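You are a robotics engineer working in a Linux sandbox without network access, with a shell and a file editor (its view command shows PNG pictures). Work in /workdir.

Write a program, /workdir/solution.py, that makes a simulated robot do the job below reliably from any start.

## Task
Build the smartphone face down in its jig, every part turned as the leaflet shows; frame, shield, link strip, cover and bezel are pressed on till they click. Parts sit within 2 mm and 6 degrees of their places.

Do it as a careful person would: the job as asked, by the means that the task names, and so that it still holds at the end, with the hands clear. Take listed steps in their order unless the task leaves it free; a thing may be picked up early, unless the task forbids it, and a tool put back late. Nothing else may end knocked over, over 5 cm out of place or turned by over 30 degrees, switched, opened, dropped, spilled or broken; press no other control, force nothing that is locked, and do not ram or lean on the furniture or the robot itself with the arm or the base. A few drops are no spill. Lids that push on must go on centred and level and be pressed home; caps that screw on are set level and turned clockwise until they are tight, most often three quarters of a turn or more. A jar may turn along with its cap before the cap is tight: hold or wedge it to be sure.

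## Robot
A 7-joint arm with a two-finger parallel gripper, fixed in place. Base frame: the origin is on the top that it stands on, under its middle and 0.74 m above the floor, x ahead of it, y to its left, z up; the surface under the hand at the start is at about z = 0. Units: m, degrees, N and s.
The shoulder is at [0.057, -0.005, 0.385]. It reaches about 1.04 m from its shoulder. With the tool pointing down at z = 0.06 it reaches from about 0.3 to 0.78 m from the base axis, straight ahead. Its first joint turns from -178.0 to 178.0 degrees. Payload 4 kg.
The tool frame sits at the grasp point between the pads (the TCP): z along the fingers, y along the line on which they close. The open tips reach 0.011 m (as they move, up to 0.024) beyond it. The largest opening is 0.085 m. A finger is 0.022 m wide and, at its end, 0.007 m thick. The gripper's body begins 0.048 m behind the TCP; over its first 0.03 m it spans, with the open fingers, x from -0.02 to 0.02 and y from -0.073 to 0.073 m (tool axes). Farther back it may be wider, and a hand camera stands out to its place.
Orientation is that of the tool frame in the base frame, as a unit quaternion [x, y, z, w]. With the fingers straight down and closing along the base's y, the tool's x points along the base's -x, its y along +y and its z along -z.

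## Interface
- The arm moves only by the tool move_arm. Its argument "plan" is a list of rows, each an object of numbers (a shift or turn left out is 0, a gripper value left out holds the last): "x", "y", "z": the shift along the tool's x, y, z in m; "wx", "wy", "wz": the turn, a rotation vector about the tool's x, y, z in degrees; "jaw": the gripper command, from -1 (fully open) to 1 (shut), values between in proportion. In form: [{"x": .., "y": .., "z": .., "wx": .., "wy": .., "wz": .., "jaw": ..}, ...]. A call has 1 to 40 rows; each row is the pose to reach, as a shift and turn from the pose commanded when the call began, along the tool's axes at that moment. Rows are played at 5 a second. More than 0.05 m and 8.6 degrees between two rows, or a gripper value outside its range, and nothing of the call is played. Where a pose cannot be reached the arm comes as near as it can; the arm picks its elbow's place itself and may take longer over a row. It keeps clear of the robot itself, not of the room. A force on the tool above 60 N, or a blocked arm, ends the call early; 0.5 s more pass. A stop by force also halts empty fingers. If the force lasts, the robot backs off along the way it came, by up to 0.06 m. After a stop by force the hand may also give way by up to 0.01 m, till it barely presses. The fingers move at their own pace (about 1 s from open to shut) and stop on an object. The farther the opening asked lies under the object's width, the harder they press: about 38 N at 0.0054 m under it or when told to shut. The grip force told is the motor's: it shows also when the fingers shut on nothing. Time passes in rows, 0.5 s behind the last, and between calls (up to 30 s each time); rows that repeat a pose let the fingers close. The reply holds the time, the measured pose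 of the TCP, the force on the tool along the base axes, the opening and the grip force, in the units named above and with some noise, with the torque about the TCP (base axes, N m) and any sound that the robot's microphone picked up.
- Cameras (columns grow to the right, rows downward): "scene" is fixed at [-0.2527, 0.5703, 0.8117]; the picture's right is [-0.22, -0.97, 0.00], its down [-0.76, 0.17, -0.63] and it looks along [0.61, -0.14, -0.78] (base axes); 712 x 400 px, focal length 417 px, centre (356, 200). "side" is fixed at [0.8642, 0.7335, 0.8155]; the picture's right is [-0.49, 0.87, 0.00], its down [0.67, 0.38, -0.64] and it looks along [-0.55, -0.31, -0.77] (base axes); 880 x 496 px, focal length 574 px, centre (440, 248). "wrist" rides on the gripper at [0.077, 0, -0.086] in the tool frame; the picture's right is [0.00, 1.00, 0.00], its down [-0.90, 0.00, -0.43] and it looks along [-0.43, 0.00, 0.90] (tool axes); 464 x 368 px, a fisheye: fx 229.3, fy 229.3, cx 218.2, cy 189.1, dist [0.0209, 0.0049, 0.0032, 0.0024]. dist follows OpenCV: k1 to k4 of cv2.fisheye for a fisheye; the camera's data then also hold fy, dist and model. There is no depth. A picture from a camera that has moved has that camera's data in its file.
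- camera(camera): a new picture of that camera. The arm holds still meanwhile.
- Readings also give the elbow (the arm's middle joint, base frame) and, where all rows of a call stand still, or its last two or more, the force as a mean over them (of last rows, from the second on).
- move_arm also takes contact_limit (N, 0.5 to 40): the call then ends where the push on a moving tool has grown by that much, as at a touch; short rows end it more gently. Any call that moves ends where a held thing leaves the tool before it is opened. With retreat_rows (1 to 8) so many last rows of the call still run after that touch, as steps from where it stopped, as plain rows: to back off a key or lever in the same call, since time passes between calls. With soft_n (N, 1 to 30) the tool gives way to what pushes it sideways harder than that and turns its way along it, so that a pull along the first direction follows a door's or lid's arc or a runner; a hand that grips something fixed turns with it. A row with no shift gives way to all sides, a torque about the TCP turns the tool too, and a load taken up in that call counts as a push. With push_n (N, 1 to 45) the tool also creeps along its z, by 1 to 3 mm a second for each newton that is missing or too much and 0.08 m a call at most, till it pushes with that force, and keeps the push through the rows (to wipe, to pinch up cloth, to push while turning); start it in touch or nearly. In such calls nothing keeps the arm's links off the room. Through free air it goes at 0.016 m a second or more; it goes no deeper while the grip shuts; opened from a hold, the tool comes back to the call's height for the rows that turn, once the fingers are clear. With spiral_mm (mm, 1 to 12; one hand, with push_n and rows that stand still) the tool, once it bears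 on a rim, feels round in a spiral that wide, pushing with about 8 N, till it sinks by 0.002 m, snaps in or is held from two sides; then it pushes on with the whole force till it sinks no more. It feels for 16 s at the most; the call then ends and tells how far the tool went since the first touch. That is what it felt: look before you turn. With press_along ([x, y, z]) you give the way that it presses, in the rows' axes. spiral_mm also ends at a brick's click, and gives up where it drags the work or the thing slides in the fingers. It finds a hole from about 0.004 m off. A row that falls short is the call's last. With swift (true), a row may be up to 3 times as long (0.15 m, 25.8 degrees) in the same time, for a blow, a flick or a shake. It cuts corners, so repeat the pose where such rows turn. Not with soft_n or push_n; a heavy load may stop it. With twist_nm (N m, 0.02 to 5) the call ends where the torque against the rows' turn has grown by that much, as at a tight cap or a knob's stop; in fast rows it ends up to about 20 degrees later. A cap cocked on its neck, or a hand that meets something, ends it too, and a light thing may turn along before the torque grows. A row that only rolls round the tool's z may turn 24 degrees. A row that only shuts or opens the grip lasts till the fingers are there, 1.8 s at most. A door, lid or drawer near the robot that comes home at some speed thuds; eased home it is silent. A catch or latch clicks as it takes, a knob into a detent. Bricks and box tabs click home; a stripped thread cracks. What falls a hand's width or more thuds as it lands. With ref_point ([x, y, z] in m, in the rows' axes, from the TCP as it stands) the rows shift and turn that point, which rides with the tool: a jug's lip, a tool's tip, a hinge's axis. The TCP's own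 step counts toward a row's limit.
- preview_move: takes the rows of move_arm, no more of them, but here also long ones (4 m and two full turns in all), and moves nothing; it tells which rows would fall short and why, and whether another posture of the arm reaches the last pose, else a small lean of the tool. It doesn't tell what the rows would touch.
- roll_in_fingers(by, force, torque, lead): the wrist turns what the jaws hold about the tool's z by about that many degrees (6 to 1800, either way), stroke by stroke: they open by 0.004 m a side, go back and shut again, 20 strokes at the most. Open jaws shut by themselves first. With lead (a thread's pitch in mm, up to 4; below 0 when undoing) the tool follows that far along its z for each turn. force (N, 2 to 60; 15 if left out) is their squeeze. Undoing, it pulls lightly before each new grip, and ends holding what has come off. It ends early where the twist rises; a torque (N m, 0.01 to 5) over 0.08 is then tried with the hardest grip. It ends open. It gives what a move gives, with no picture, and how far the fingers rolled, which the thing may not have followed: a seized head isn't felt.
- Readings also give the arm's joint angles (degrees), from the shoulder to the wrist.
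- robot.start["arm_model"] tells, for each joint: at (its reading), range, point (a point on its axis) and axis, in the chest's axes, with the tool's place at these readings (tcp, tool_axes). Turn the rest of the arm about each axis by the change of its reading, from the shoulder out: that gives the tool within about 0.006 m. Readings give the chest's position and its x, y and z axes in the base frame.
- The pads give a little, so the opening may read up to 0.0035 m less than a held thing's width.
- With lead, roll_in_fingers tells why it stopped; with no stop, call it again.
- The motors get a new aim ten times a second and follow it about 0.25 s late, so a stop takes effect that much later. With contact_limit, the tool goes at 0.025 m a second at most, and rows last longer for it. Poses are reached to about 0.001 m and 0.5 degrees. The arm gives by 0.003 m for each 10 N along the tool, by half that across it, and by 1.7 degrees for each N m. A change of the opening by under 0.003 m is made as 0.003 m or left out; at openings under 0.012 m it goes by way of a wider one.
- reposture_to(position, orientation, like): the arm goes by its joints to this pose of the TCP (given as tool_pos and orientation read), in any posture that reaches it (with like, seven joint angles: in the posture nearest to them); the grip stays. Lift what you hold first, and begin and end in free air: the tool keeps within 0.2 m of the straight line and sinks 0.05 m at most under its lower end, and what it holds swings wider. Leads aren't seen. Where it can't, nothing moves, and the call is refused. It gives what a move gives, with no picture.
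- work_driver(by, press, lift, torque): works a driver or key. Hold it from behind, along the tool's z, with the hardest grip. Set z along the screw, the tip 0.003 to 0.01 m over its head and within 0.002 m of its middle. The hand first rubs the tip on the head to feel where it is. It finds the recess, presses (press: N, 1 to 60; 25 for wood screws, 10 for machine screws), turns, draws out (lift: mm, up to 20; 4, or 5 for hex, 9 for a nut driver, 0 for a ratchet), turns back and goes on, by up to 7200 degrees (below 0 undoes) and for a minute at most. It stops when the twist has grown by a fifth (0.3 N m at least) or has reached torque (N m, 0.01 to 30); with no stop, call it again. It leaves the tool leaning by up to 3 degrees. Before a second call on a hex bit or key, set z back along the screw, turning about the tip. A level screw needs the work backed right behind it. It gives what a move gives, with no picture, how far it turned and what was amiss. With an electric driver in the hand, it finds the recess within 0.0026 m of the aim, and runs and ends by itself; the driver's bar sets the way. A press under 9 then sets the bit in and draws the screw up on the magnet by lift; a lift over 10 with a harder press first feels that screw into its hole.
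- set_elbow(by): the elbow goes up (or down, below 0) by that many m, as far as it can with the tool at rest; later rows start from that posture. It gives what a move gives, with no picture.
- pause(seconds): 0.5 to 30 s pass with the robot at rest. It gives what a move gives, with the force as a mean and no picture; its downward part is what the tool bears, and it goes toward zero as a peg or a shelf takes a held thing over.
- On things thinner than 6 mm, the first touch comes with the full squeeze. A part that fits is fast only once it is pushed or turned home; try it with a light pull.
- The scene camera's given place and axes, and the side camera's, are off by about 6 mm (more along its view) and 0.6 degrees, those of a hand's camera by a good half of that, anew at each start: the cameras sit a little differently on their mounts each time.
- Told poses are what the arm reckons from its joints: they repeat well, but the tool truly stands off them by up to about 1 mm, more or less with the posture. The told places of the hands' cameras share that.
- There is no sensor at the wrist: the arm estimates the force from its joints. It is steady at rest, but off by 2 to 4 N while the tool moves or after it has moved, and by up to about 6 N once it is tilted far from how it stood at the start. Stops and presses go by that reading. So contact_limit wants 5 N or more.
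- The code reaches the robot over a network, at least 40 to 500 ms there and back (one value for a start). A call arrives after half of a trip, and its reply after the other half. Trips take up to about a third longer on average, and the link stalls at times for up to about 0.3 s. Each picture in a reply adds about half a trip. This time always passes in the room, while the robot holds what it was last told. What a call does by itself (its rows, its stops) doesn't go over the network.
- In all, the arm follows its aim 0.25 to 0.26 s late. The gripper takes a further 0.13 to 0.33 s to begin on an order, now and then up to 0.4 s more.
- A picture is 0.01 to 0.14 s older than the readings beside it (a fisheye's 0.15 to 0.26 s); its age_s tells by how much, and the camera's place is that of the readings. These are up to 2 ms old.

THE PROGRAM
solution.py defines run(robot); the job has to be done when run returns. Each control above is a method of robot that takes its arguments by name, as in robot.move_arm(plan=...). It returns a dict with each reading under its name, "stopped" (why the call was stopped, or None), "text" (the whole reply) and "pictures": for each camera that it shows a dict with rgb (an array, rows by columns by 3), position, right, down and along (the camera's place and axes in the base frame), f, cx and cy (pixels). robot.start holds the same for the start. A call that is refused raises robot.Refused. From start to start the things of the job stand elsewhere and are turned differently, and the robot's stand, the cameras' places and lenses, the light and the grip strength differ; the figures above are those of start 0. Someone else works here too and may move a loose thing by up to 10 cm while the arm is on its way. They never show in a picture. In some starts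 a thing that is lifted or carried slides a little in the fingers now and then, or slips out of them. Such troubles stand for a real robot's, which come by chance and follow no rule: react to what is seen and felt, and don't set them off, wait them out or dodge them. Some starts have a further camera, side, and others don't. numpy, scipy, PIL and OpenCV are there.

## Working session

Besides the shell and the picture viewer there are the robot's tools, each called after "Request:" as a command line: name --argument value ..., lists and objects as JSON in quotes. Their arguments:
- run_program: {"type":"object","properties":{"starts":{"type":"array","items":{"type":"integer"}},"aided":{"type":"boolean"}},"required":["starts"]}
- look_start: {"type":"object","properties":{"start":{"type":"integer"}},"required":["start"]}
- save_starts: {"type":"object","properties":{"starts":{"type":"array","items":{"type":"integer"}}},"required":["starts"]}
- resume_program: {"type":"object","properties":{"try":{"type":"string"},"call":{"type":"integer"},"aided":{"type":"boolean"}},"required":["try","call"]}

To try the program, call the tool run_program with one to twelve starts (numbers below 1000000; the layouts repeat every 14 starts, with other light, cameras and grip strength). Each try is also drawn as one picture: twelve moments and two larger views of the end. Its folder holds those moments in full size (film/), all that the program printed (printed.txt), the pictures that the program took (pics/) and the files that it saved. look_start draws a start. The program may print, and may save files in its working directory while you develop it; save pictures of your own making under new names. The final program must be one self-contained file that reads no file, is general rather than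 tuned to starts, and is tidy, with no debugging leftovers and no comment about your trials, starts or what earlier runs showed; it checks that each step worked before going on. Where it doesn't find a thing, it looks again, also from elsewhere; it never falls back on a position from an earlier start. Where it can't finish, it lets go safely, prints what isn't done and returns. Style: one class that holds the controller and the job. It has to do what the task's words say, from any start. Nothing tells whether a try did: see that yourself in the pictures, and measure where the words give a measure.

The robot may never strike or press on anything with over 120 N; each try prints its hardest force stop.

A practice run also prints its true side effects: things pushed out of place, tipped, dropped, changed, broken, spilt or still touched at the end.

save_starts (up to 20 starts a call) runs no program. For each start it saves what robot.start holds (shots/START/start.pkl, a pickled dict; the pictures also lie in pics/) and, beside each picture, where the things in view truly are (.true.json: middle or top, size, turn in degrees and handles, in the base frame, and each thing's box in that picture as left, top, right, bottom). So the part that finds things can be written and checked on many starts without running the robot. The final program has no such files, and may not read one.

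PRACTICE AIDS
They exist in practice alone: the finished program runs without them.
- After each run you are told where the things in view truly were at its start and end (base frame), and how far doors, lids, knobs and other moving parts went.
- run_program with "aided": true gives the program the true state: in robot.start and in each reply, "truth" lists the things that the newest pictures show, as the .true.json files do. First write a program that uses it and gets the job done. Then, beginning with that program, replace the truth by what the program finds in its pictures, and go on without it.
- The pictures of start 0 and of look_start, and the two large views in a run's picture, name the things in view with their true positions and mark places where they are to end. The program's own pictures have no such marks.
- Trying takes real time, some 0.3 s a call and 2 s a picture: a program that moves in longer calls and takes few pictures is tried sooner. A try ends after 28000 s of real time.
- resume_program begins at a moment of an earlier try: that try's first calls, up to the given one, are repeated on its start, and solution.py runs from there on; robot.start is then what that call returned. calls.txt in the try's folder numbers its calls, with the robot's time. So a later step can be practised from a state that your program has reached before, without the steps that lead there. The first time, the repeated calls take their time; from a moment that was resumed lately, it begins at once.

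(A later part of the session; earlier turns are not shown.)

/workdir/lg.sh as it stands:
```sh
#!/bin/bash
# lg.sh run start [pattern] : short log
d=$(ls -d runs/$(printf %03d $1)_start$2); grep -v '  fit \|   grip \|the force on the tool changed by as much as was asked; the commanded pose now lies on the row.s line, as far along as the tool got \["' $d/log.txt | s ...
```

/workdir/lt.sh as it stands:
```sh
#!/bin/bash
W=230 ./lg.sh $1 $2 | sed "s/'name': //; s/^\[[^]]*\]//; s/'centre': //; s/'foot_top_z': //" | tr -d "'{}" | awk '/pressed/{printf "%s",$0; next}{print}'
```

```bash
cd /workdir; for s in 6 9 20 23; do echo "#### $s"; ./lt.sh 23 $s | sed 's/orange link strip, //; s/copper shield, //; s/phone frame, //; s/pressed //g' | grep "PARTS\|TRUE\|Error\|Trouble" | cut -c1-150; done
```

```text
#### 6
 PARTS [charging board, main board]
 TRUE [0.39, 0.306, 0.027], yaw: -180.0, tilt: 0, [0.024, 0.029]
 frame 0 [ 0.1 -0. 0.4] 26.5 [-0.8 -2.2 0.3] 0 TRUE [0.39, 0.306, 0.027], yaw: -180.0, tilt: 0, [0.024, 0.029]
 frame 1 [-0. -0. 0.3] 26.4 [-1. -2.4 1.7] 0 TRUE [0.39, 0.306, 0.027], yaw: -180.0, tilt: 0, [0.024, 0.029]
 frame 2 [ 0.1 -0. 0.2] 26.3 [-1.4 -2.8 3.8] 0 TRUE [0.39, 0.306, 0.027], yaw: -180.0, tilt: 0, [0.024, 0.029]
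 frame 3 [0.2 0.1 0.1] 26.2 [-1.8 -3.2 5.9] 0 TRUE [0.39, 0.306, 0.027], yaw: -180.0, tilt: 0, [0.024, 0.029]
 frame 4.5 [ 0.4 0.1 -0.1] 26.0 [-2.6 -4.2 10.2] 0 TRUE [0.39, 0.306, 0.026], yaw: -180.0, tilt: 0, [0.024, 0.029]
 frame 6 [ 0.4 0.1 -0.1] 26.0 [-2. -3.8 11.8] 0 TRUE [0.39, 0.306, 0.026], yaw: -180.0, tilt: 0, [0.024, 0.029]
 frame 8 [ 0.4 -0. -0.2] 25.9 [-2.9 -4.7 16.1] 0 TRUE [0.39, 0.306, 0.026], yaw: -180.0, tilt: 0, [0.023, 0.029]
 frame 10 [ 0.4 -0.2 -1.2] 24.9 [-2.2 -4.4 18.1] 1 TRUE [0.39, 0.305, 0.025], yaw: -180.0, tilt: 0, [0.023, 0.028]
 TRUE [0.39, 0.305, 0.026], yaw: -180.0, tilt: 0, [0.023, 0.028]
 TRUE [0.39, 0.318, 0.033], yaw: -179.0, tilt: 0, [0.032, 0.034]
 link strip 0 [ 0.1 0.1 -0.3] 32.4 [ 0.6 0.3 -1.2] 0 TRUE [0.39, 0.318, 0.032], yaw: -179.0, tilt: 0, [0.031, 0.033]
 link strip 1 [ 0.2 0.3 -0.8] 31.9 [ 0.7 0.6 -0.5] 0 TRUE [0.39, 0.318, 0.032], yaw: -179.0, tilt: 0, [0.03, 0.033]
 link strip 2 [-0.5 -0. -1.2] 31.5 [1.4 1. 0.8] 0 TRUE [0.389, 0.318, 0.031], yaw: -179.0, tilt: 0, [0.03, 0.033]
 link strip 3 [-0.4 -0. -1.3] 31.4 [0.1 1.5 2.8] 0 TRUE [0.389, 0.318, 0.031], yaw: -179.0, tilt: 0, [0.03, 0.033]
 link strip 4.5 [ 0.2 -0. -1.4] 31.3 [-1.1 0.7 5.2] 0 TRUE [0.39, 0.318, 0.031], yaw: -179.0, tilt: 0, [0.03, 0.033]
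 link strip 6 [ 0.2 0.3 -1.5] 31.2 [-0.4 -0. 7.2] 0 TRUE [0.39, 0.318, 0.031], yaw: -179.0, tilt: 0, [0.03, 0.033]
 link strip 8 [ 0.2 0.4 -1.7] 31.0 [-0.9 0.6 10.8] 0 TRUE [0.39, 0.318, 0.031], yaw: -179.0, tilt: 0, [0.03, 0.032]
 link strip 10 [ 0.2 0.6 -2.1] 30.6 [-1.7 -0.1 15. ] 0 TRUE [0.39, 0.318, 0.031], yaw: -179.0, tilt: 0, [0.029, 0.032]
 link strip 12 [ 0.2 0.7 -2.3] 30.4 [-1.4 -0.2 18.7] 0 TRUE [0.39, 0.319, 0.031], yaw: -179.0, tilt: 0, [0.029, 0.032]
 link strip 14 [ 0.3 0.7 -2.4] 30.3 [-3. 0. 22.8] 0 TRUE [0.39, 0.319, 0.031], yaw: -179.0, tilt: 0, [0.029, 0.032]
 link strip 16 [ 0.3 0.8 -2.5] 30.2 [-2.6 -0. 26.4] 0 TRUE [0.39, 0.319, 0.031], yaw: -179.0, tilt: 0, [0.029, 0.032]
 link strip 18 [ 0.4 0.9 -2.6] 30.1 [-3.5 -0.8 30.5] 0 TRUE [0.39, 0.319, 0.031], yaw: -179.0, tilt: 0, [0.029, 0.032]
 link strip 20 [ 0.6 0.9 -2.6] 30.1 [-3.9 0.2 34.1] 0 TRUE [0.391, 0.319, 0.031], yaw: -179.0, tilt: 0, [0.029, 0.032]
 link strip 22 [ 0.6 0.9 -2.6] 30.1 [-3.3 0.4 35.8] 0 TRUE [0.391, 0.319, 0.031], yaw: -179.0, tilt: 0, [0.029, 0.032]
 TRUE [0.389, 0.318, 0.033], yaw: 179.0, tilt: 0, [0.032, 0.034]
#### 9
 PARTS [charging board, main board, shield]
 TRUE [0.421, -0.06, 0.027], yaw: 135.0, tilt: 0, [0.024, 0.029]
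 frame 0 [-0.2 0.6 0.7] 26.9 [-1.2 -0.5 0.6] 0 TRUE [0.421, -0.06, 0.027], yaw: 135.0, tilt: 0, [0.024, 0.029]
 frame 1 [0.2 0.1 0.6] 26.8 [-1.1 0.8 4.1] 0 TRUE [0.421, -0.06, 0.027], yaw: 135.0, tilt: 0, [0.024, 0.029]
 frame 2 [0.2 0.1 0.6] 26.8 [-0.9 0.7 4.1] 0 TRUE [0.421, -0.06, 0.027], yaw: 135.0, tilt: 0, [0.024, 0.029]
 frame 3 [0.2 0.1 0.5] 26.7 [-0.5 0.3 6.2] 0 TRUE [0.421, -0.06, 0.027], yaw: 135.0, tilt: 0, [0.024, 0.029]
 frame 4.5 [0.2 0.1 0.3] 26.5 [-1.4 0.4 11. ] 0 TRUE [0.421, -0.06, 0.026], yaw: 135.0, tilt: 0, [0.024, 0.029]
 frame 6 [0.2 0.1 0.2] 26.4 [-1.8 0.4 13.4] 0 TRUE [0.421, -0.06, 0.026], yaw: 135.0, tilt: 0, [0.024, 0.029]
 frame 8 [ 0.3 0.1 -0.2] 26.0 [-2.7 0.6 18.3] 0 TRUE [0.421, -0.06, 0.026], yaw: 135.0, tilt: 0, [0.024, 0.029]
 frame 10 [ 0.3 -0.1 -1.4] 24.8 [-1.1 0.8 20.9] 1 TRUE [0.421, -0.06, 0.025], yaw: 135.0, tilt: 0, [0.023, 0.028]
 TRUE [0.42, -0.06, 0.026], yaw: 135.0, tilt: 0, [0.023, 0.028]
 TRUE [0.412, -0.091, 0.033], yaw: 135.0, tilt: 0, [0.032, 0.034]
 shield 0 [ 0.3 -0.3 0.5] 34.5 [-0.4 -0.9 -0.8] 0 TRUE [0.412, -0.091, 0.033], yaw: 135.0, tilt: 0, [0.032, 0.034]
 shield 1 [ 0.1 0.4 -0. ] 34.0 [-0.1 -2. 1.2] 0 TRUE [0.412, -0.091, 0.033], yaw: 135.0, tilt: 0, [0.031, 0.034]
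 shield 2 [ 0.1 0.4 -0.2] 33.8 [-0.4 -1.8 3.7] 0 TRUE [0.412, -0.091, 0.033], yaw: 135.0, tilt: 0, [0.031, 0.034]
 shield 3 [ 0.4 0. -0.5] 33.5 [-1.1 -0.8 5.8] 0 TRUE [0.412, -0.091, 0.032], yaw: 135.0, tilt: 0, [0.031, 0.034]
 shield 4.5 [ 0.4 -0.2 -0.6] 33.4 [-0.6 -1.3 8. ] 0 TRUE [0.412, -0.091, 0.032], yaw: 135.0, tilt: 0, [0.031, 0.034]
 shield 6 [ 0.5 -0.2 -0.8] 33.2 [-1. -1.3 10.4] 0 TRUE [0.412, -0.091, 0.032], yaw: 135.0, tilt: 0, [0.031, 0.034]
 shield 8 [ 0.1 -0.6 -1.7] 32.3 [-1.3 -1.6 12.6] 1 TRUE [0.412, -0.091, 0.031], yaw: 135.0, tilt: 0, [0.03, 0.033]
 TRUE [0.411, -0.091, 0.032], yaw: 135.0, tilt: 0, [0.03, 0.033]
 TRUE [0.43, -0.05, 0.033], yaw: 135.0, tilt: 0, [0.032, 0.034]
 link strip 0 [0.1 0.3 0.6] 33.6 [-1.1 -1.6 -1.9] 0 TRUE [0.43, -0.05, 0.033], yaw: 135.0, tilt: 0, [0.032, 0.034]
 link strip 1 [ 0.2 0.1 -0.5] 32.5 [-1. -0.9 -0.9] 0 TRUE [0.43, -0.05, 0.032], yaw: 134.0, tilt: 0, [0.031, 0.033]
 link strip 2 [ 0.4 -0.6 -1.1] 31.9 [-1.4 0.1 1. ] 0 TRUE [0.43, -0.05, 0.031], yaw: 135.0, tilt: 0, [0.03, 0.033]
 link strip 3 [ 0.7 -0.2 -1.3] 31.7 [-1.4 -0.7 3.1] 0 TRUE [0.431, -0.05, 0.031], yaw: 135.0, tilt: 0, [0.03, 0.033]
 link strip 4.5 [ 0.5 -0.1 -1.5] 31.5 [-0.9 -0.6 5.2] 0 TRUE [0.43, -0.049, 0.031], yaw: 135.0, tilt: 0, [0.03, 0.033]
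 link strip 6 [ 0.1 0.1 -1.6] 31.4 [-0.1 -0.4 7.5] 0 TRUE [0.43, -0.049, 0.031], yaw: 135.0, tilt: 0, [0.03, 0.033]
 link strip 8 [ 0.6 -0.3 -1.9] 31.1 [-1.6 0.6 12.3] 0 TRUE [0.43, -0.05, 0.031], yaw: 135.0, tilt: 0, [0.03, 0.032]
 link strip 10 [ 0.6 -0.1 -2.2] 30.8 [-1.4 -0.2 16.7] 0 TRUE [0.43, -0.05, 0.031], yaw: 135.0, tilt: 0, [0.029, 0.032]
 link strip 12 [ 0.6 -0.1 -2.3] 30.7 [-1.2 0.1 21.2] 0 TRUE [0.431, -0.05, 0.031], yaw: 135.0, tilt: 0, [0.029, 0.032]
 link strip 14 [ 0.8 -0.2 -2.4] 30.6 [-2. 0.1 26. ] 0 TRUE [0.431, -0.05, 0.031], yaw: 135.0, tilt: 0, [0.029, 0.032]
 link strip 16 [ 0.7 -0.1 -2.5] 30.5 [-1.4 -1.1 28. ] 0 TRUE [0.431, -0.05, 0.031], yaw: 135.0, tilt: 0, [0.029, 0.032]
 link strip 18 [ 0.6 -0.1 -2.6] 30.4 [-1.2 -0.8 32.5] 0 TRUE [0.431, -0.05, 0.031], yaw: 135.0, tilt: 0, [0.029, 0.032]
 link strip 20 [ 0.7 -0. -2.7] 30.3 [-1.9 -0.8 37.1] 0 TRUE [0.431, -0.05, 0.031], yaw: 135.0, tilt: 0, [0.029, 0.032]
 link strip 22 [ 0.9 -0.1 -2.6] 30.4 [-1.7 -0.5 41.5] 0 TRUE [0.431, -0.05, 0.03], yaw: 135.0, tilt: 0, [0.029, 0.032]
 TRUE [0.429, -0.049, 0.033], yaw: 134.0, tilt: 0, [0.032, 0.034]
#### 20
 PARTS [motor, charging board, loudspeaker, silver camera, gold camera, earpiece, main board, battery, shield]
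 TRUE [0.39, 0.305, 0.027], yaw: -180.0, tilt: 0, [0.024, 0.029]
 frame 0 [-0.1 0.2 0.7] 26.8 [-0.3 0.2 3.8] 0 TRUE [0.39, 0.305, 0.027], yaw: -180.0, tilt: 0, [0.024, 0.029]
 frame 1 [0. 0.2 0.6] 26.7 [-0.6 -0.1 5.9] 0 TRUE [0.39, 0.305, 0.027], yaw: -180.0, tilt: 0, [0.024, 0.029]
 frame 2 [0.1 0.2 0.5] 26.6 [-1. -0.6 8.2] 0 TRUE [0.39, 0.306, 0.027], yaw: -180.0, tilt: 0, [0.024, 0.029]
 frame 3 [0.2 0.3 0.4] 26.5 [-1.3 -1. 10.2] 0 TRUE [0.39, 0.306, 0.027], yaw: -180.0, tilt: 0, [0.024, 0.029]
 frame 4.5 [0.3 0.2 0.2] 26.3 [-1.4 -0.8 13.9] 0 TRUE [0.39, 0.306, 0.027], yaw: -180.0, tilt: 0, [0.024, 0.029]
 frame 6 [0.4 0.2 0. ] 26.1 [-1.8 -1.3 16.2] 0 TRUE [0.39, 0.306, 0.026], yaw: -180.0, tilt: 0, [0.024, 0.029]
 frame 8 [ 0.4 0.2 -0.2] 25.9 [-1.8 -1.2 19.8] 0 TRUE [0.39, 0.306, 0.026], yaw: -180.0, tilt: 0, [0.024, 0.029]
 frame 10 [ 0.4 0.2 -0.4] 25.7 [-2.7 -2. 24. ] 0 TRUE [0.39, 0.306, 0.026], yaw: -180.0, tilt: 1, [0.023, 0.029]
 frame 12 [ 0.3 0.2 -1.2] 24.9 [-2.7 -1.8 24.8] 1 TRUE [0.39, 0.305, 0.025], yaw: -180.0, tilt: 0, [0.023, 0.028]
 TRUE [0.39, 0.305, 0.026], yaw: -180.0, tilt: 0, [0.023, 0.028]
    raise Trouble(fthe fingers missed the name)
<run_path>.Trouble: the fingers missed the shield
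#### 23
 PARTS [battery]
 TRUE [0.42, -0.06, 0.027], yaw: 135.0, tilt: 0, [0.024, 0.029]
 frame 0 [ 0.2 -0.1 0.7] 26.6 [-0.9 0. 1.5] 0 TRUE [0.42, -0.06, 0.027], yaw: 135.0, tilt: 0, [0.024, 0.029]
 frame 1 [0.6 0.3 0.5] 26.4 [-0.8 -0.8 5.3] 0 TRUE [0.421, -0.059, 0.027], yaw: 135.0, tilt: 0, [0.024, 0.029]
 frame 2 [0.6 0.2 0.4] 26.3 [-0.6 0.6 7.6] 0 TRUE [0.421, -0.059, 0.027], yaw: 135.0, tilt: 0, [0.024, 0.029]
 frame 3 [ 0.6 -0. 0.4] 26.3 [-0.6 0.4 7.5] 0 TRUE [0.421, -0.06, 0.027], yaw: 135.0, tilt: 0, [0.024, 0.029]
 frame 4.5 [0.5 0.1 0.2] 26.1 [ 0.1 -0. 12. ] 0 TRUE [0.421, -0.06, 0.026], yaw: 135.0, tilt: 0, [0.024, 0.029]
 frame 6 [ 0.3 -0. 0.2] 26.1 [-0.2 0. 14.3] 0 TRUE [0.421, -0.06, 0.026], yaw: 135.0, tilt: 0, [0.024, 0.029]
 frame 8 [ 0.4 -0.1 0. ] 25.9 [-1. 0.1 19.1] 0 TRUE [0.421, -0.06, 0.026], yaw: 135.0, tilt: 0, [0.024, 0.029]
 frame 10 [ 0.4 -0.1 -1.1] 24.8 [-1.7 0.1 21.8] 1 TRUE [0.421, -0.06, 0.025], yaw: 135.0, tilt: 0, [0.023, 0.028]
 TRUE [0.421, -0.06, 0.026], yaw: 135.0, tilt: 0, [0.023, 0.028]
    raise Trouble(fthe fingers missed the name)
<run_path>.Trouble: the fingers missed the link strip
```

```bash
cd /workdir; ls; wc -l src/*
```

```text
ba.py
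body.py
cal0.npy
cal0.py
cal1.npy
cal1.py
dev.py
e_g1.py
e_g2.py
e_g3.py
e_id.py
e_job.py
e_survey.py
e_x1.py
e_x2.py
lg.sh
lib0.py
lib1.py
lt.sh
meas.py
mk.py
off.py
off2.py
pics
runs
sh.py
shots
solution.py
src
start0
t1.py
t2.py
t3.py
t4.py
t5.py
tmp
truth.py
viz.py
   97 src/00_head.py
   35 src/10_init.py
  324 src/20_vision.py
  187 src/30_arm.py
  199 src/40_find.py
   60 src/50_plan.py
  145 src/60_job.py
    4 src/90_run.py
 1051 total
```

```bash
cd /workdir; cat src/00_head.py src/10_init.py src/20_vision.py
```

```text
"""Builds the smartphone in its jig, in the order and the turn that the leaflet shows."""
import contextlib
import itertools

import cv2
import numpy as np
from scipy.spatial.transform import Rotation

MM = 1e-3
DEG = np.pi / 180

# Typical look of each surface, and how far its hue may stray.
COLOURS = {
    'table': ((130, 157, 138), .06), 'tray': ((86, 108, 148), .11), 'dark': ((60, 61, 61), .09),
    'grey': ((175, 177, 178), .06), 'white': ((225, 222, 212), .06), 'red': ((190, 75, 63), .2),
    'orange': ((215, 145, 85), .15), 'yellow': ((222, 192, 62), .18), 'gold': ((215, 185, 85), .2),
    'copper': ((200, 120, 65), .19), 'teal': ((68, 142, 128), .13), 'green': ((62, 120, 82), .14),
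    'blue': ((48, 88, 145), .15), 'slate': ((85, 85, 85), .07),
}

# The stands that are moulded into the small tray, by the part that each is made for: (x, y, width, length) in mm.
STANDS = {
    'battery': (-95, 48, 43, 46), 'main board': (-5, 62, 43, 21), 'shield': (68, 62, 15, 16),
    'bezel': (-80, -14, 25, 12), 'loudspeaker': (-10, 0, 12, 12), 'charging board': (44, 0, 16, 12),
    'link strip': (108, -28, 10, 60), 'earpiece': (-108, -62, 17, 12), 'gold camera': (-58, -62, 10, 12),
    'silver camera': (-10, -62, 12, 12), 'motor': (40, -62, 10, 12),
}

# Each thing is a stack of plates: (x, y, width, length, bottom, top, colour), in mm from the middle of
# its underside, with y toward the top end of the phone. A length of 0 makes the plate a disc.
MODELS = {
    'jig': [(0, 0, 100, 166, 0, 13.3, 'slate'), (0, 0, 48, 112, 13.3, 20, 'red')]
    + [(a * 32.4, b * 57, 3.6, 20, 13.3, 26, 'white') for a in (-1, 1) for b in (-1, 1)]
    + [(a * 24.2, b * 65.3, 13, 3.4, 13.3, 26, 'white') for a in (-1, 1) for b in (-1, 1)],
    'display': [(0, 0, 60, 126, 0, 3, 'dark'), (0, 0, 55.3, 121.3, 3, 3, 'grey'), (0, 2.8, 46.5, 54.8, 3, 3, 'orange'),
                (0, -46.9, 22.2, 20.3, 3, 3, 'orange'), (0, -45, 9, 7.2, 3, 3, 'dark'), (0, 54.2, 5.8, 0, 3, 3, 'dark')],
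    'frame': [(0, 0, 60, 126, 0, 2, 'grey')]
    + [(a * 17.7, -14.35, 8.8, 46.2, 2, 2, 'yellow') for a in (-1, 1)]
    + [(a * 27.55, 0, 1.6, 123.4, 2, 4.5, 'dark') for a in (-1, 1)]
    + [(0, y, 53.5, 1.6, 2, 4.5, 'dark') for y in (-60.9, -43.3, 14.6, 43.7, 60.9)]
    + [(x, y, 1.6, 16, 2, 4.5, 'dark') for x, y in ((-10.35, -52.1), (12.4, -52.1), (-4.45, 52.3), (10.6, 52.3))],
    'motor': [(0, 0, 12.7, 14.8, 0, 5.8, 'grey'), (0, 0, 8.8, 0, 5.8, 5.8, 'red')],
    'charging board': [(0, 0, 20.1, 14.8, 0, 3, 'blue'), (-1.1, -4, 8.7, 6.8, 3, 4.7, 'grey'),
                       (0, 4.2, 10.1, 4, 3, 4.5, 'dark'), (0, 4.2, 8, 1.4, 4.5, 4.5, 'gold')],
    'loudspeaker': [(0, 0, 14.8, 14.8, 0, 5.7, 'dark'), (0, 0, 10.7, 11.3, 5.7, 5.7, 'grey'),
                    (0, 0, 7.6, 8.3, 5.7, 5.7, 'dark')],
    'silver camera': [(0, 0, 14.5, 14.6, 0, 5.4, 'grey'), (0, 0, 11, 0, 5.4, 7.2, 'dark')],
    'gold camera': [(0, 0, 12.6, 14.6, 0, 5.2, 'gold'), (0, 0, 8.2, 0, 5.2, 7, 'dark')],
    'earpiece': [(0, 0, 20.7, 14.7, 0, 6, 'white'), (0, 0, 14.5, 4.8, 6, 6, 'dark')],
    'main board': [(0, 0, 52.3, 26.2, 0, 3.5, 'green'), (-15.6, 0, 15.6, 16.6, 3.5, 5.6, 'dark'),
                   (3, 4.5, 8, 9.2, 3.5, 4.2, 'dark'), (17, -3, 13.8, 13.8, 3.5, 4.4, 'grey'),
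                   (1, -8.5, 10.1, 4, 3.5, 4.5, 'dark'), (1, -8.5, 8, 1.4, 4.5, 4.5, 'gold')],
    'battery': [(0, 0, 52.1, 54.7, 0, 5, 'dark'), (0, 23, 51.8, 8.7, 5, 5, 'yellow')],
    'shield': [(0, 0, 18.5, 19.5, 0, 2.8, 'copper')],
    'link strip': [(0, 0, 10, 62.6, .8, 1.5, 'orange')] + [(0, b * 34.1, 11.8, 5.8, 0, 2.2, 'grey') for b in (-1, 1)],
    'cover': [(0, 0, 60, 126, 0, 9, 'teal'), (10.6, 52.3, 27, 11, 9, 11, 'dark')],
    'bezel': [(0, 0, 30.1, 14.1, 0, 4.2, 'dark')] + [(a * 7.5, 0, 10.3, 0, 4.2, 4.2, 'grey') for a in (-1, 1)]
    + [(a * 7.5, 0, 8.2, 0, 4.2, 4.2, 'dark') for a in (-1, 1)],
    'small tray': [(0, 0, 300, 210, 0, 4, 'tray')] + [(*stand, 4, 11, 'tray') for stand in STANDS.values()]
    + [(a * 147.5, 0, 5, 210, 0, 11, 'tray') for a in (-1, 1)] + [(0, b * 102.5, 300, 5, 0, 11, 'tray') for b in (-1, 1)],
    'large tray': [(0, 0, 300, 190, 0, 4, 'tray'), (0, 0, 50, 116, 4, 11, 'tray'), (92, 0, 50, 116, 4, 11, 'tray')]
    + [(a * 147.5, 0, 5, 190, 0, 11, 'tray') for a in (-1, 1)] + [(0, b * 92.5, 300, 5, 0, 11, 'tray') for b in (-1, 1)],
}

# The steps of the leaflet: each part, what it sits on, and where on that (mm). All are turned as the jig is.
STEPS = {
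    'display': ('jig', (0, 0, 20)),
    'frame': ('display', (0, 0, 3)),
    'motor': ('frame', (20, -52.1, 2)),
    'charging board': ('frame', (1, -52.1, 2)),
    'loudspeaker': ('frame', (-18.95, -52.1, 2)),
    'silver camera': ('frame', (19.05, 52.3, 2)),
    'gold camera': ('frame', (3.05, 52.3, 2)),
    'earpiece': ('frame', (-16, 52.3, 2)),
    'main board': ('frame', (0, 29.15, 2)),
    'battery': ('frame', (0, -14.3, 2)),
    'shield': ('main board', (-15.6, 0, 3.5)),
    'link strip': ('frame', (1, -13.65, 6.5)),
    'cover': ('frame', (0, 0, 2)),
    'bezel': ('cover', (10.6, 52.3, 9)),
}
# In how many turns a thing looks the same.
SYMMETRY = {'loudspeaker': 4, 'silver camera': 4, 'motor': 2, 'gold camera': 2, 'earpiece': 2, 'shield': 2,
            'link strip': 2, 'bezel': 2, 'small tray': 2, 'large tray': 2}
# How high a part's sides are, where that is more than its lowest plate (mm).
FLANKS = {'charging board': 4.6, 'link strip': 2}
CLICKING = ('frame', 'shield', 'link strip', 'cover', 'bezel')

FACE_DOWN = np.diag([-1.0, 1.0, -1.0, 1.0])
CAMERA = np.array([.077, 0, -.086])
SIGHT = np.array([-np.sin(17 * DEG), 0, np.cos(17 * DEG)])
PAD = np.array([0, 0, .02])
CRUISE = .048
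PLAY = .008
RELEASE = .004
BLUNT = .0023
LEAFLET = np.array([.21, .1485, .002])


class Trouble(Exception):
    """A step went wrong in a way that a new attempt may mend."""


class OutOfReach(Trouble):
    """The arm cannot get to a pose."""


class PhoneBuilder:
    """The controller of the arm and the job that it does."""

    def __init__(self, robot):
        self.robot = robot
        self.models = {name: self.build_model(plates) for name, plates in MODELS.items()}
        self.poses = {}
        self.done = []
        self.overview = []
        self.table = 0.0
        self.snaps = 0
        self.cameras = [name for name in robot.start['pictures'] if name != 'wrist']
        self.held = self.grip = self.leaflet = None
        self.mount = np.eye(4)
        self.balance = np.ones(3, np.float32)
        chain, chest = robot.start['arm_model'], np.array(robot.start['chest position'])
        axes = np.array(chain['axis'])
        self.chain = list(zip(np.array(chain['point']) + chest, axes / np.linalg.norm(axes, axis=1)[:, None],
                              np.radians(chain['at'])))
        self.limits = np.radians(chain['range'])
        self.chain_end = self.pose(chain['tcp'] + chest, Rotation.from_matrix(np.transpose(chain['tool_axes'])).as_rotvec())
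        self.shoulder = np.append(self.chain[0][0][:2], chest[2])
        self.note(robot.start)
        self.aim = self.tool

    # ------------------------------------------------------------------ geometry

    @staticmethod
    def pose(position=(0, 0, 0), turn=(0, 0, 0)):
        """A 4 x 4 pose from a position and a rotation vector."""
        matrix = np.eye(4)
        matrix[:3, :3] = cv2.Rodrigues(np.array(turn, float))[0]
        matrix[:3, 3] = position
        return matrix

    @staticmethod
    def apply(pose, points):
        return points @ pose[:3, :3].T + pose[:3, 3]

    @staticmethod
    def turn_of(pose):
        return Rotation.from_matrix(pose[:3, :3]).as_rotvec()

    @staticmethod
    def yaw_of(pose):
        return np.arctan2(pose[1, 0] - pose[0, 1], pose[0, 0] + pose[1, 1])

    @staticmethod
    def tilt_of(pose):
        return np.arccos(min(1, abs(pose[2, 2])))

    def level(self, pose):
        return self.pose(pose[:3, 3], (0, 0, self.yaw_of(pose)))

    def shifted(self, pose, shift):
        return self.pose(shift) @ pose

    def gap(self, first, second):
        """The shift and the turn that lead from the first pose to the second, along the axes of the first."""
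        between = np.linalg.inv(first) @ second
        return between[:3, 3], self.turn_of(between)

    # ------------------------------------------------------------------ models

    def build_model(self, plates):
        """Turns a stack of plates into boxes, and into sample points on the edges that show from above."""
        shape = np.array([plate[:6] for plate in plates], float) * MM
        disc = shape[:, 3] == 0
        shape[disc, 3] = shape[disc, 2]
        half = shape[:, 2:4] / 2
        solid = shape[:, 5] > shape[:, 4]
        model = dict(shape=shape, disc=disc, colours=[plate[6] for plate in plates],
                     size=np.append(2 * (abs(shape[:, :2]) + half).max(0), shape[:, 5].max()),
                     middles=np.c_[shape[:, :2], shape[:, 4:6].mean(1)][solid],
                     halves=np.c_[half * np.where(disc, .8, 1)[:, None], (shape[:, 5] - shape[:, 4]) / 2][solid])
        spacing = np.clip(model['size'][:2].mean() / 40, .7 * MM, 4 * MM)
        points, normals, owners = [], [], []
        for index, middle in enumerate(shape[:, :2]):
            if disc[index]:
                angles = np.linspace(0, 2 * np.pi, int(2 * np.pi * half[index, 0] / spacing) + 4, endpoint=False)
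                outward = np.c_[np.cos(angles), np.sin(angles)]
                rim = outward * half[index]
            else:
                rim, outward = [], []
                for normal in np.array([(1, 0), (-1, 0), (0, 1), (0, -1)]):
                    side = abs(normal[::-1]) * half[index]
                    run = .88 * side.sum() - .5 * MM
                    for share in np.linspace(-1, 1, int(2 * run / spacing) + 1) if run > spacing / 2 else ():
                        rim.append(normal * half[index] + abs(normal[::-1]) * run * share)
                        outward.append(normal)
            points += list(middle + np.array(rim))
            normals += list(outward)
            owners += [index] * len(rim)
        points, normals, owners = np.array(points), np.array(normals, float), np.array(owners)
        inner = self.top_plate(model, points - .25 * MM * normals)
        outer = self.top_plate(model, points + .25 * MM * normals)
        names = np.array(model['colours'] + [''])
        keep = (inner == owners) & (names[inner] != names[outer]) & ((outer < 0) | (shape[outer, 5] <= shape[inner, 5]))
        inner, outer = inner[keep], outer[keep]
        rgb = np.array([COLOURS[name][0] for name in model['colours']], float)
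        step = (rgb[outer] - rgb[inner]) * (outer >= 0)[:, None]
        model.update(points=np.c_[points[keep], shape[inner, 5]], normals=np.c_[normals[keep], np.zeros(keep.sum())],
                     feet=np.where(outer < 0, shape[inner, 4], shape[outer, 5]), inner=names[inner], outline=outer < 0,
                     step=step / np.maximum(np.linalg.norm(step, axis=1), 1)[:, None])
        return model

    @staticmethod
    def top_plate(model, points):
        """For each point of the plan view, the index of the plate that shows there, or -1."""
        found = np.full(points.shape[:-1], -1)
        for index in np.argsort(model['shape'][:, 5], kind='stable'):
            offset = abs(points - model['shape'][index, :2]) / (model['shape'][index, 2:4] / 2)
            found[(np.linalg.norm(offset, axis=-1) if model['disc'][index] else offset.max(-1)) <= 1] = index
        return found

    def boxes_of(self, name, pose):
        return pose, self.models[name]['middles'], self.models[name]['halves']

    @staticmethod
    def tip_reach(width):
        """How far the finger tips stand beyond the grasp point at an opening."""
        return np.sqrt((57.5 * MM) ** 2 - (width / 2 - 5.5 * MM) ** 2) - 33.2 * MM

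    def hand_boxes(self, tool, width):
        """The fingers, their links and the gripper's body."""
        tip, inner = self.tip_reach(width), width / 2
        middles = [(0, 0, -.098)]
        halves = [(.038, .04, .05)]
        for side in (-1, 1):
            middles += [(0, side * (inner + .0035), tip - .019), (0, side * (inner + .011), tip - .036),
                        (0, side * (inner + .03) / 2 + side * .008, tip - .068)]
            halves += [(.011, .0035, .019), (.012, .011, .014), (.02, (inner + .04) / 2, .024)]
        return tool, np.array(middles), np.array(halves)

    def hidden(self, points, eye, bodies, margin=0.0):
        """Which of the points lie behind one of the bodies (pose, box middles, box half sizes), seen from the eye."""
        result = np.zeros(len(points), bool)
        for pose, middles, halves in bodies:
            back = np.linalg.inv(pose)
            start = self.apply(back, points)
            ray = self.apply(back, eye) - start
            ray[abs(ray) < 1e-9] = 1e-9
            grown = halves + (margin, margin, 0)
            low = (middles - grown - start[:, None]) / ray[:, None]
            high = (middles + grown - start[:, None]) / ray[:, None]
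            enter, leave = np.minimum(low, high).max(2), np.maximum(low, high).min(2)
            result |= (leave > np.maximum(enter, 0) + .002).any(1)
        return result

    # ------------------------------------------------------------------ pictures

    def view_of(self, picture, hand=None):
        view = dict(picture, image=picture['rgb'] * (self.balance if hand else np.float32(1)), hand=hand, mounted=np.eye(4))
        view['mounted'][:3] = np.c_[picture['right'], picture['down'], picture['along'], picture['position']]
        return view

    def eye_of(self, view):
        return view['mounted'] @ self.mount if view['hand'] else view['mounted']

    def project(self, view, points):
        """The pixels of points in the base frame, and whether they are in the picture."""
        eye = self.eye_of(view)
        local = (points - eye[:3, 3]) @ eye[:3, :3]
        radius = np.hypot(local[..., 0], local[..., 1]) + 1e-12
        angle = np.arctan2(radius, local[..., 2])
        if view.get('model') == 'fisheye':
            scale = angle * np.polyval(np.append(view['dist'][::-1], 1), angle ** 2) / radius
        else:
            scale = 1 / np.maximum(local[..., 2], 1e-3)
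        pixels = local[..., :2] * scale[..., None] * (view['f'], view.get('fy', view['f'])) + (view['cx'], view['cy'])
        rows, columns = view['image'].shape[:2]
        inside = (pixels > 3).all(-1) & (pixels < (columns - 4, rows - 4)).all(-1) & (angle < 57 * DEG)
        return pixels, inside

    @staticmethod
    def sample(view, pixels):
        flat = pixels.reshape(len(pixels), -1, 2).astype(np.float32)
        values = cv2.remap(view['image'], flat, None, cv2.INTER_CUBIC, borderMode=cv2.BORDER_REPLICATE)
        return values.reshape(pixels.shape[:-1] + (3,))

    @staticmethod
    def hue_of(rgb):
        red, green, blue = np.moveaxis(np.asarray(rgb, np.float32), -1, 0)
        mean = (red + green + blue) / 3 + 12
        return np.stack([(red - green) / mean, ((red + green) / 2 - blue) / mean], -1) * .7

    def likeness(self, rgb, colour):
        """How well pixels match a colour, from 0 to 1. Bright metal loses its hue in a highlight."""
        typical, spread = COLOURS[colour]
        match = 1 / (1 + (((self.hue_of(rgb) - self.hue_of(typical)) / spread) ** 2).sum(-1) ** 2 / 2)
        light = rgb.mean(-1)
        if colour == 'dark':
            return match * np.clip((135 - light) / 55, 0, 1)
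        if colour == 'slate':
            return match * np.clip((185 - light) / 50, 0, 1)
        if colour in ('grey', 'white'):
            return match * np.clip((light - 60) / 55, 0, 1)
        if colour in ('gold', 'copper'):
            return np.maximum(match, np.clip((light - 190) / 40, 0, 1) * np.clip((rgb[..., 0] - rgb[..., 2]) / 30, 0, 1))
        return match

    # ------------------------------------------------------------------ fitting a model to pictures

    def match_edges(self, name, pose, view, reach, bodies):
        """Looks for each visible edge point of a model within reach pixels of where the pose puts it.

        Returns the points, how the edge's pixel offset grows as they move, the offsets found and their weights.
        """
        model, eye = self.models[name], self.eye_of(view)[:3, 3]
        normals = model['normals'] @ pose[:3, :3].T
        tops = self.apply(pose, model['points'])
        feet = self.apply(pose, np.c_[model['points'][:, :2], model['feet']])
        facing = ((eye - tops) * normals).sum(1) > 0
        black = np.isin(model['inner'], ('dark', 'slate', 'tray'))
        points = np.where((facing & black)[:, None], feet, tops)
        pixels, inside = self.project(view, points)
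        slope = np.stack([self.project(view, points + axis)[0] - pixels for axis in np.eye(3) * 1e-5], -1) / 1e-5
        along = np.einsum('nij,nj->ni', slope, np.cross(pose[:3, 2], normals))
        along /= np.linalg.norm(along, axis=1)[:, None]
        across = along[:, ::-1] * (-1, 1)
        gradient = np.einsum('ni,nij->nj', across, slope)
        flank = abs((gradient * (tops - feet)).sum(1)) * (facing & ~black)
        trust = np.where(flank > 3.5, .25, np.exp(-(flank / .8) ** 2))
        seen = inside & (trust > .1) & ~self.hidden(points + normals * .1 * MM, eye, [self.boxes_of(name, pose)])
        seen[seen] = ~self.hidden(points[seen], eye, bodies, .6 * MM)
        if view['hand']:
            seen[seen] = ~self.hidden(points[seen], eye, [view['hand']], -.6 * MM if name == self.held else 2 * MM)
        if not seen.any():
            return np.zeros((0, 3)), np.zeros((0, 3)), np.zeros(0), np.zeros(0), np.zeros(0)
        offsets = np.arange(-reach - 2, reach + 2.01, .25)
        lines = pixels[seen, None] + across[seen, None] * offsets[:, None]
        profile = sum(self.sample(view, lines + along[seen, None] * side) for side in (-1, 0, 1)) / 3
        change = profile[:, 12:-4] - profile[:, 4:-12]
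        strength = np.where(model['outline'][seen, None], np.linalg.norm(change, axis=2),
                            np.einsum('nsc,nc->ns', change, model['step'][seen]))
        belongs = np.zeros(strength.shape)
        for colour in set(model['inner'][seen]):
            rows = model['inner'][seen] == colour
            within, beyond = self.likeness(profile[rows, 2:-14], colour), self.likeness(profile[rows, 14:-2], colour)
            belongs[rows] = .25 + .75 * np.clip(within * (1.4 - beyond), 0, 1)
        offsets = offsets[8:-8]
        peak = np.zeros(strength.shape, bool)
        peak[:, 1:-1] = (strength[:, 1:-1] >= strength[:, :-2]) & (strength[:, 1:-1] > strength[:, 2:])
        merit = peak * np.sqrt(np.maximum(strength, 0)) * belongs * np.exp(-.5 * (offsets / reach) ** 2)
        rows, best = np.arange(len(merit)), np.clip(merit.argmax(1), 1, len(offsets) - 2)
        before, at, after = (strength[rows, best + k] for k in (-1, 0, 1))
        found = offsets[best] + .125 * np.clip((after - before) / np.maximum(2 * at - before - after, 1e-6), -1, 1)
        clear = peak[rows, best] * np.clip((at - 6) / 22, 0, 1) * np.sqrt(belongs[rows, best])
        return points[seen], gradient[seen], found, clear * trust[seen], trust[seen]

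    def fit(self, name, pose, views, spread, reaches=(6, 4, 3, 2, 2), bodies=(), calibrate=False):
        """Moves a pose till the model's edges lie on those in the views; with calibrate, the hand camera too.

        spread tells how far it may be off: along its x, y and z in mm, then about them in degrees.
        Returns the pose and the share of the visible edges that agree with it.
        """
        prior = 1 / (np.array(spread) * np.repeat((MM, DEG), 3)) ** 2
        if calibrate:
            prior = np.r_[prior, [(5 * MM) ** -2] * 3, [(.5 * DEG) ** -2] * 3]
        centre = self.pose((0, 0, self.models[name]['points'][:, 2].mean()))
        first = now = pose @ centre
        share = 0.0
        for reach in reaches:
            terms = []
            for view in views:
                points, gradient, *rest = self.match_edges(name, now @ np.linalg.inv(centre), view, reach, bodies)
                moves = [np.c_[gradient @ frame[:3, :3], np.cross(points - frame[:3, 3], gradient) @ frame[:3, :3]]
                         for frame in (now, self.eye_of(view))]
                terms.append((np.c_[moves[0], -moves[1]][:, :len(prior)], *rest))
            jacobian, found, weight, trust = map(np.concatenate, zip(*terms))
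            if trust.sum() < 12:
                return pose, 0.0
            strayed = np.concatenate(self.gap(first, now) + self.gap(np.eye(4), self.mount))[:len(prior)]
            step = np.zeros(len(prior))
            for scale in np.array([.5, .35, .25, .25]) * reach:
                weighted = jacobian.T * (weight / (1 + ((found - jacobian @ step) / scale) ** 2))
                step = np.linalg.solve(weighted @ jacobian + np.diag(prior), weighted @ found - prior * strayed)
            now = now @ self.pose(step[:3], step[3:6])
            if calibrate:
                self.mount = self.mount @ self.pose(step[6:9], step[9:])
            share = (weight * (abs(found - jacobian @ step) < .8)).sum() / trust.sum()
        return now @ np.linalg.inv(centre), share

    def colour_score(self, name, pose, views, bodies=()):
        """How well the colours on a thing's top agree with the views, from 0 to 1."""
        model = self.models[name]
        grid = np.stack(np.meshgrid(*[np.linspace(-.46, .46, 31) * side for side in model['size'][:2]]), -1).reshape(-1, 2)
        plates = self.top_plate(model, grid)
        points = self.apply(pose, np.c_[grid, model['shape'][plates, 5] + .1 * MM])[plates >= 0]
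        colours = np.array(model['colours'])[plates[plates >= 0]]
        matches = {colour: [] for colour in set(colours)}
        for view in views:
            pixels, seen = self.project(view, points)
            seen &= ~self.hidden(points, self.eye_of(view)[:3, 3], list(bodies) + ([view['hand']] if view['hand'] else []))
            rgb = self.sample(view, pixels[None])[0]
            for colour in matches:
                matches[colour] += list(self.likeness(rgb[seen & (colours == colour)], colour))
        means = [(np.mean(values), np.sqrt(len(values))) for values in matches.values() if values]
        if not means:
            return 0.0
        means, weights = np.array(means).T
        return float(np.exp(np.average(np.log(means + .02), weights=weights)))

    def plan_view(self, view, centre, radius, height, cell):
        """The picture as seen straight from above on a level plane, and where it shows that plane."""
        steps = np.arange(-radius, radius, cell)
        points = np.stack(np.broadcast_arrays(centre[0] + steps[None], centre[1] + steps[:, None], height), -1)
        pixels, seen = self.project(view, points)
        if view['hand']:
            coarse = points[::4, ::4]
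            blocked = self.hidden(coarse.reshape(-1, 3), self.eye_of(view)[:3, 3], [view['hand']], 2 * MM)
            seen &= ~np.kron(blocked.reshape(coarse.shape[:2]), np.ones((4, 4), bool))[:len(steps), :len(steps)]
        return self.sample(view, pixels), seen, points

    def candidates(self, name, view, centre, radius, height, count=3):
        """The likeliest level poses of a thing with its top near a height, by its pattern of colours: (score, pose)."""
        model = self.models[name]
        size = model['size']
        cell = max(.9 * MM, size[:2].mean() / 45)
        span = np.hypot(*size[:2]) / 2 + 4 * cell
        rgb, seen, points = self.plan_view(view, centre, radius + span, height, cell)
        colours = sorted(set(model['colours']))
        maps = {colour: np.where(seen, self.likeness(rgb, colour), .25).astype(np.float32) for colour in colours}
        reach = int(span / cell)
        grid = np.stack(np.meshgrid(*[np.arange(-reach, reach + 1) * cell] * 2), -1)
        best = yaws = 0
        for yaw in np.arange(0, 360, 8 if size[:2].max() > .04 else 15) * DEG:
            local = grid @ self.pose(turn=(0, 0, yaw))[:2, :2]
            plates = self.top_plate(model, local)
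            beyond = (abs(local) - size[:2] / 2).max(-1)
            ring = (beyond > cell) & (beyond < 4 * cell)
            total = weights = 0
            for colour in colours:
                own = np.append(np.array(model['colours']) == colour, False)[plates]
                other = (ring | (plates >= 0)) & ~own
                if own.any():
                    kernel = (own / own.sum() - .7 * other / other.sum()).astype(np.float32)
                    weight = own.sum() ** .25
                    total = total + weight * np.log(np.maximum(cv2.matchTemplate(maps[colour], kernel, cv2.TM_CCORR), 0) + .05)
                    weights += weight
            score = np.exp(total / weights)
            yaws, best = np.where(score > best, yaw, yaws), np.maximum(score, best)
        found = []
        for _ in range(count):
            row, column = np.unravel_index(best.argmax(), best.shape)
            place = points[row + reach, column + reach] - (0, 0, model['points'][:, 2].mean())
            found.append((float(best[row, column]), self.pose(place, (0, 0, yaws[row, column]))))
            cv2.circle(best, (int(column), int(row)), int(size[:2].min() / cell * .6) + 1, 0, -1)
        return found
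```

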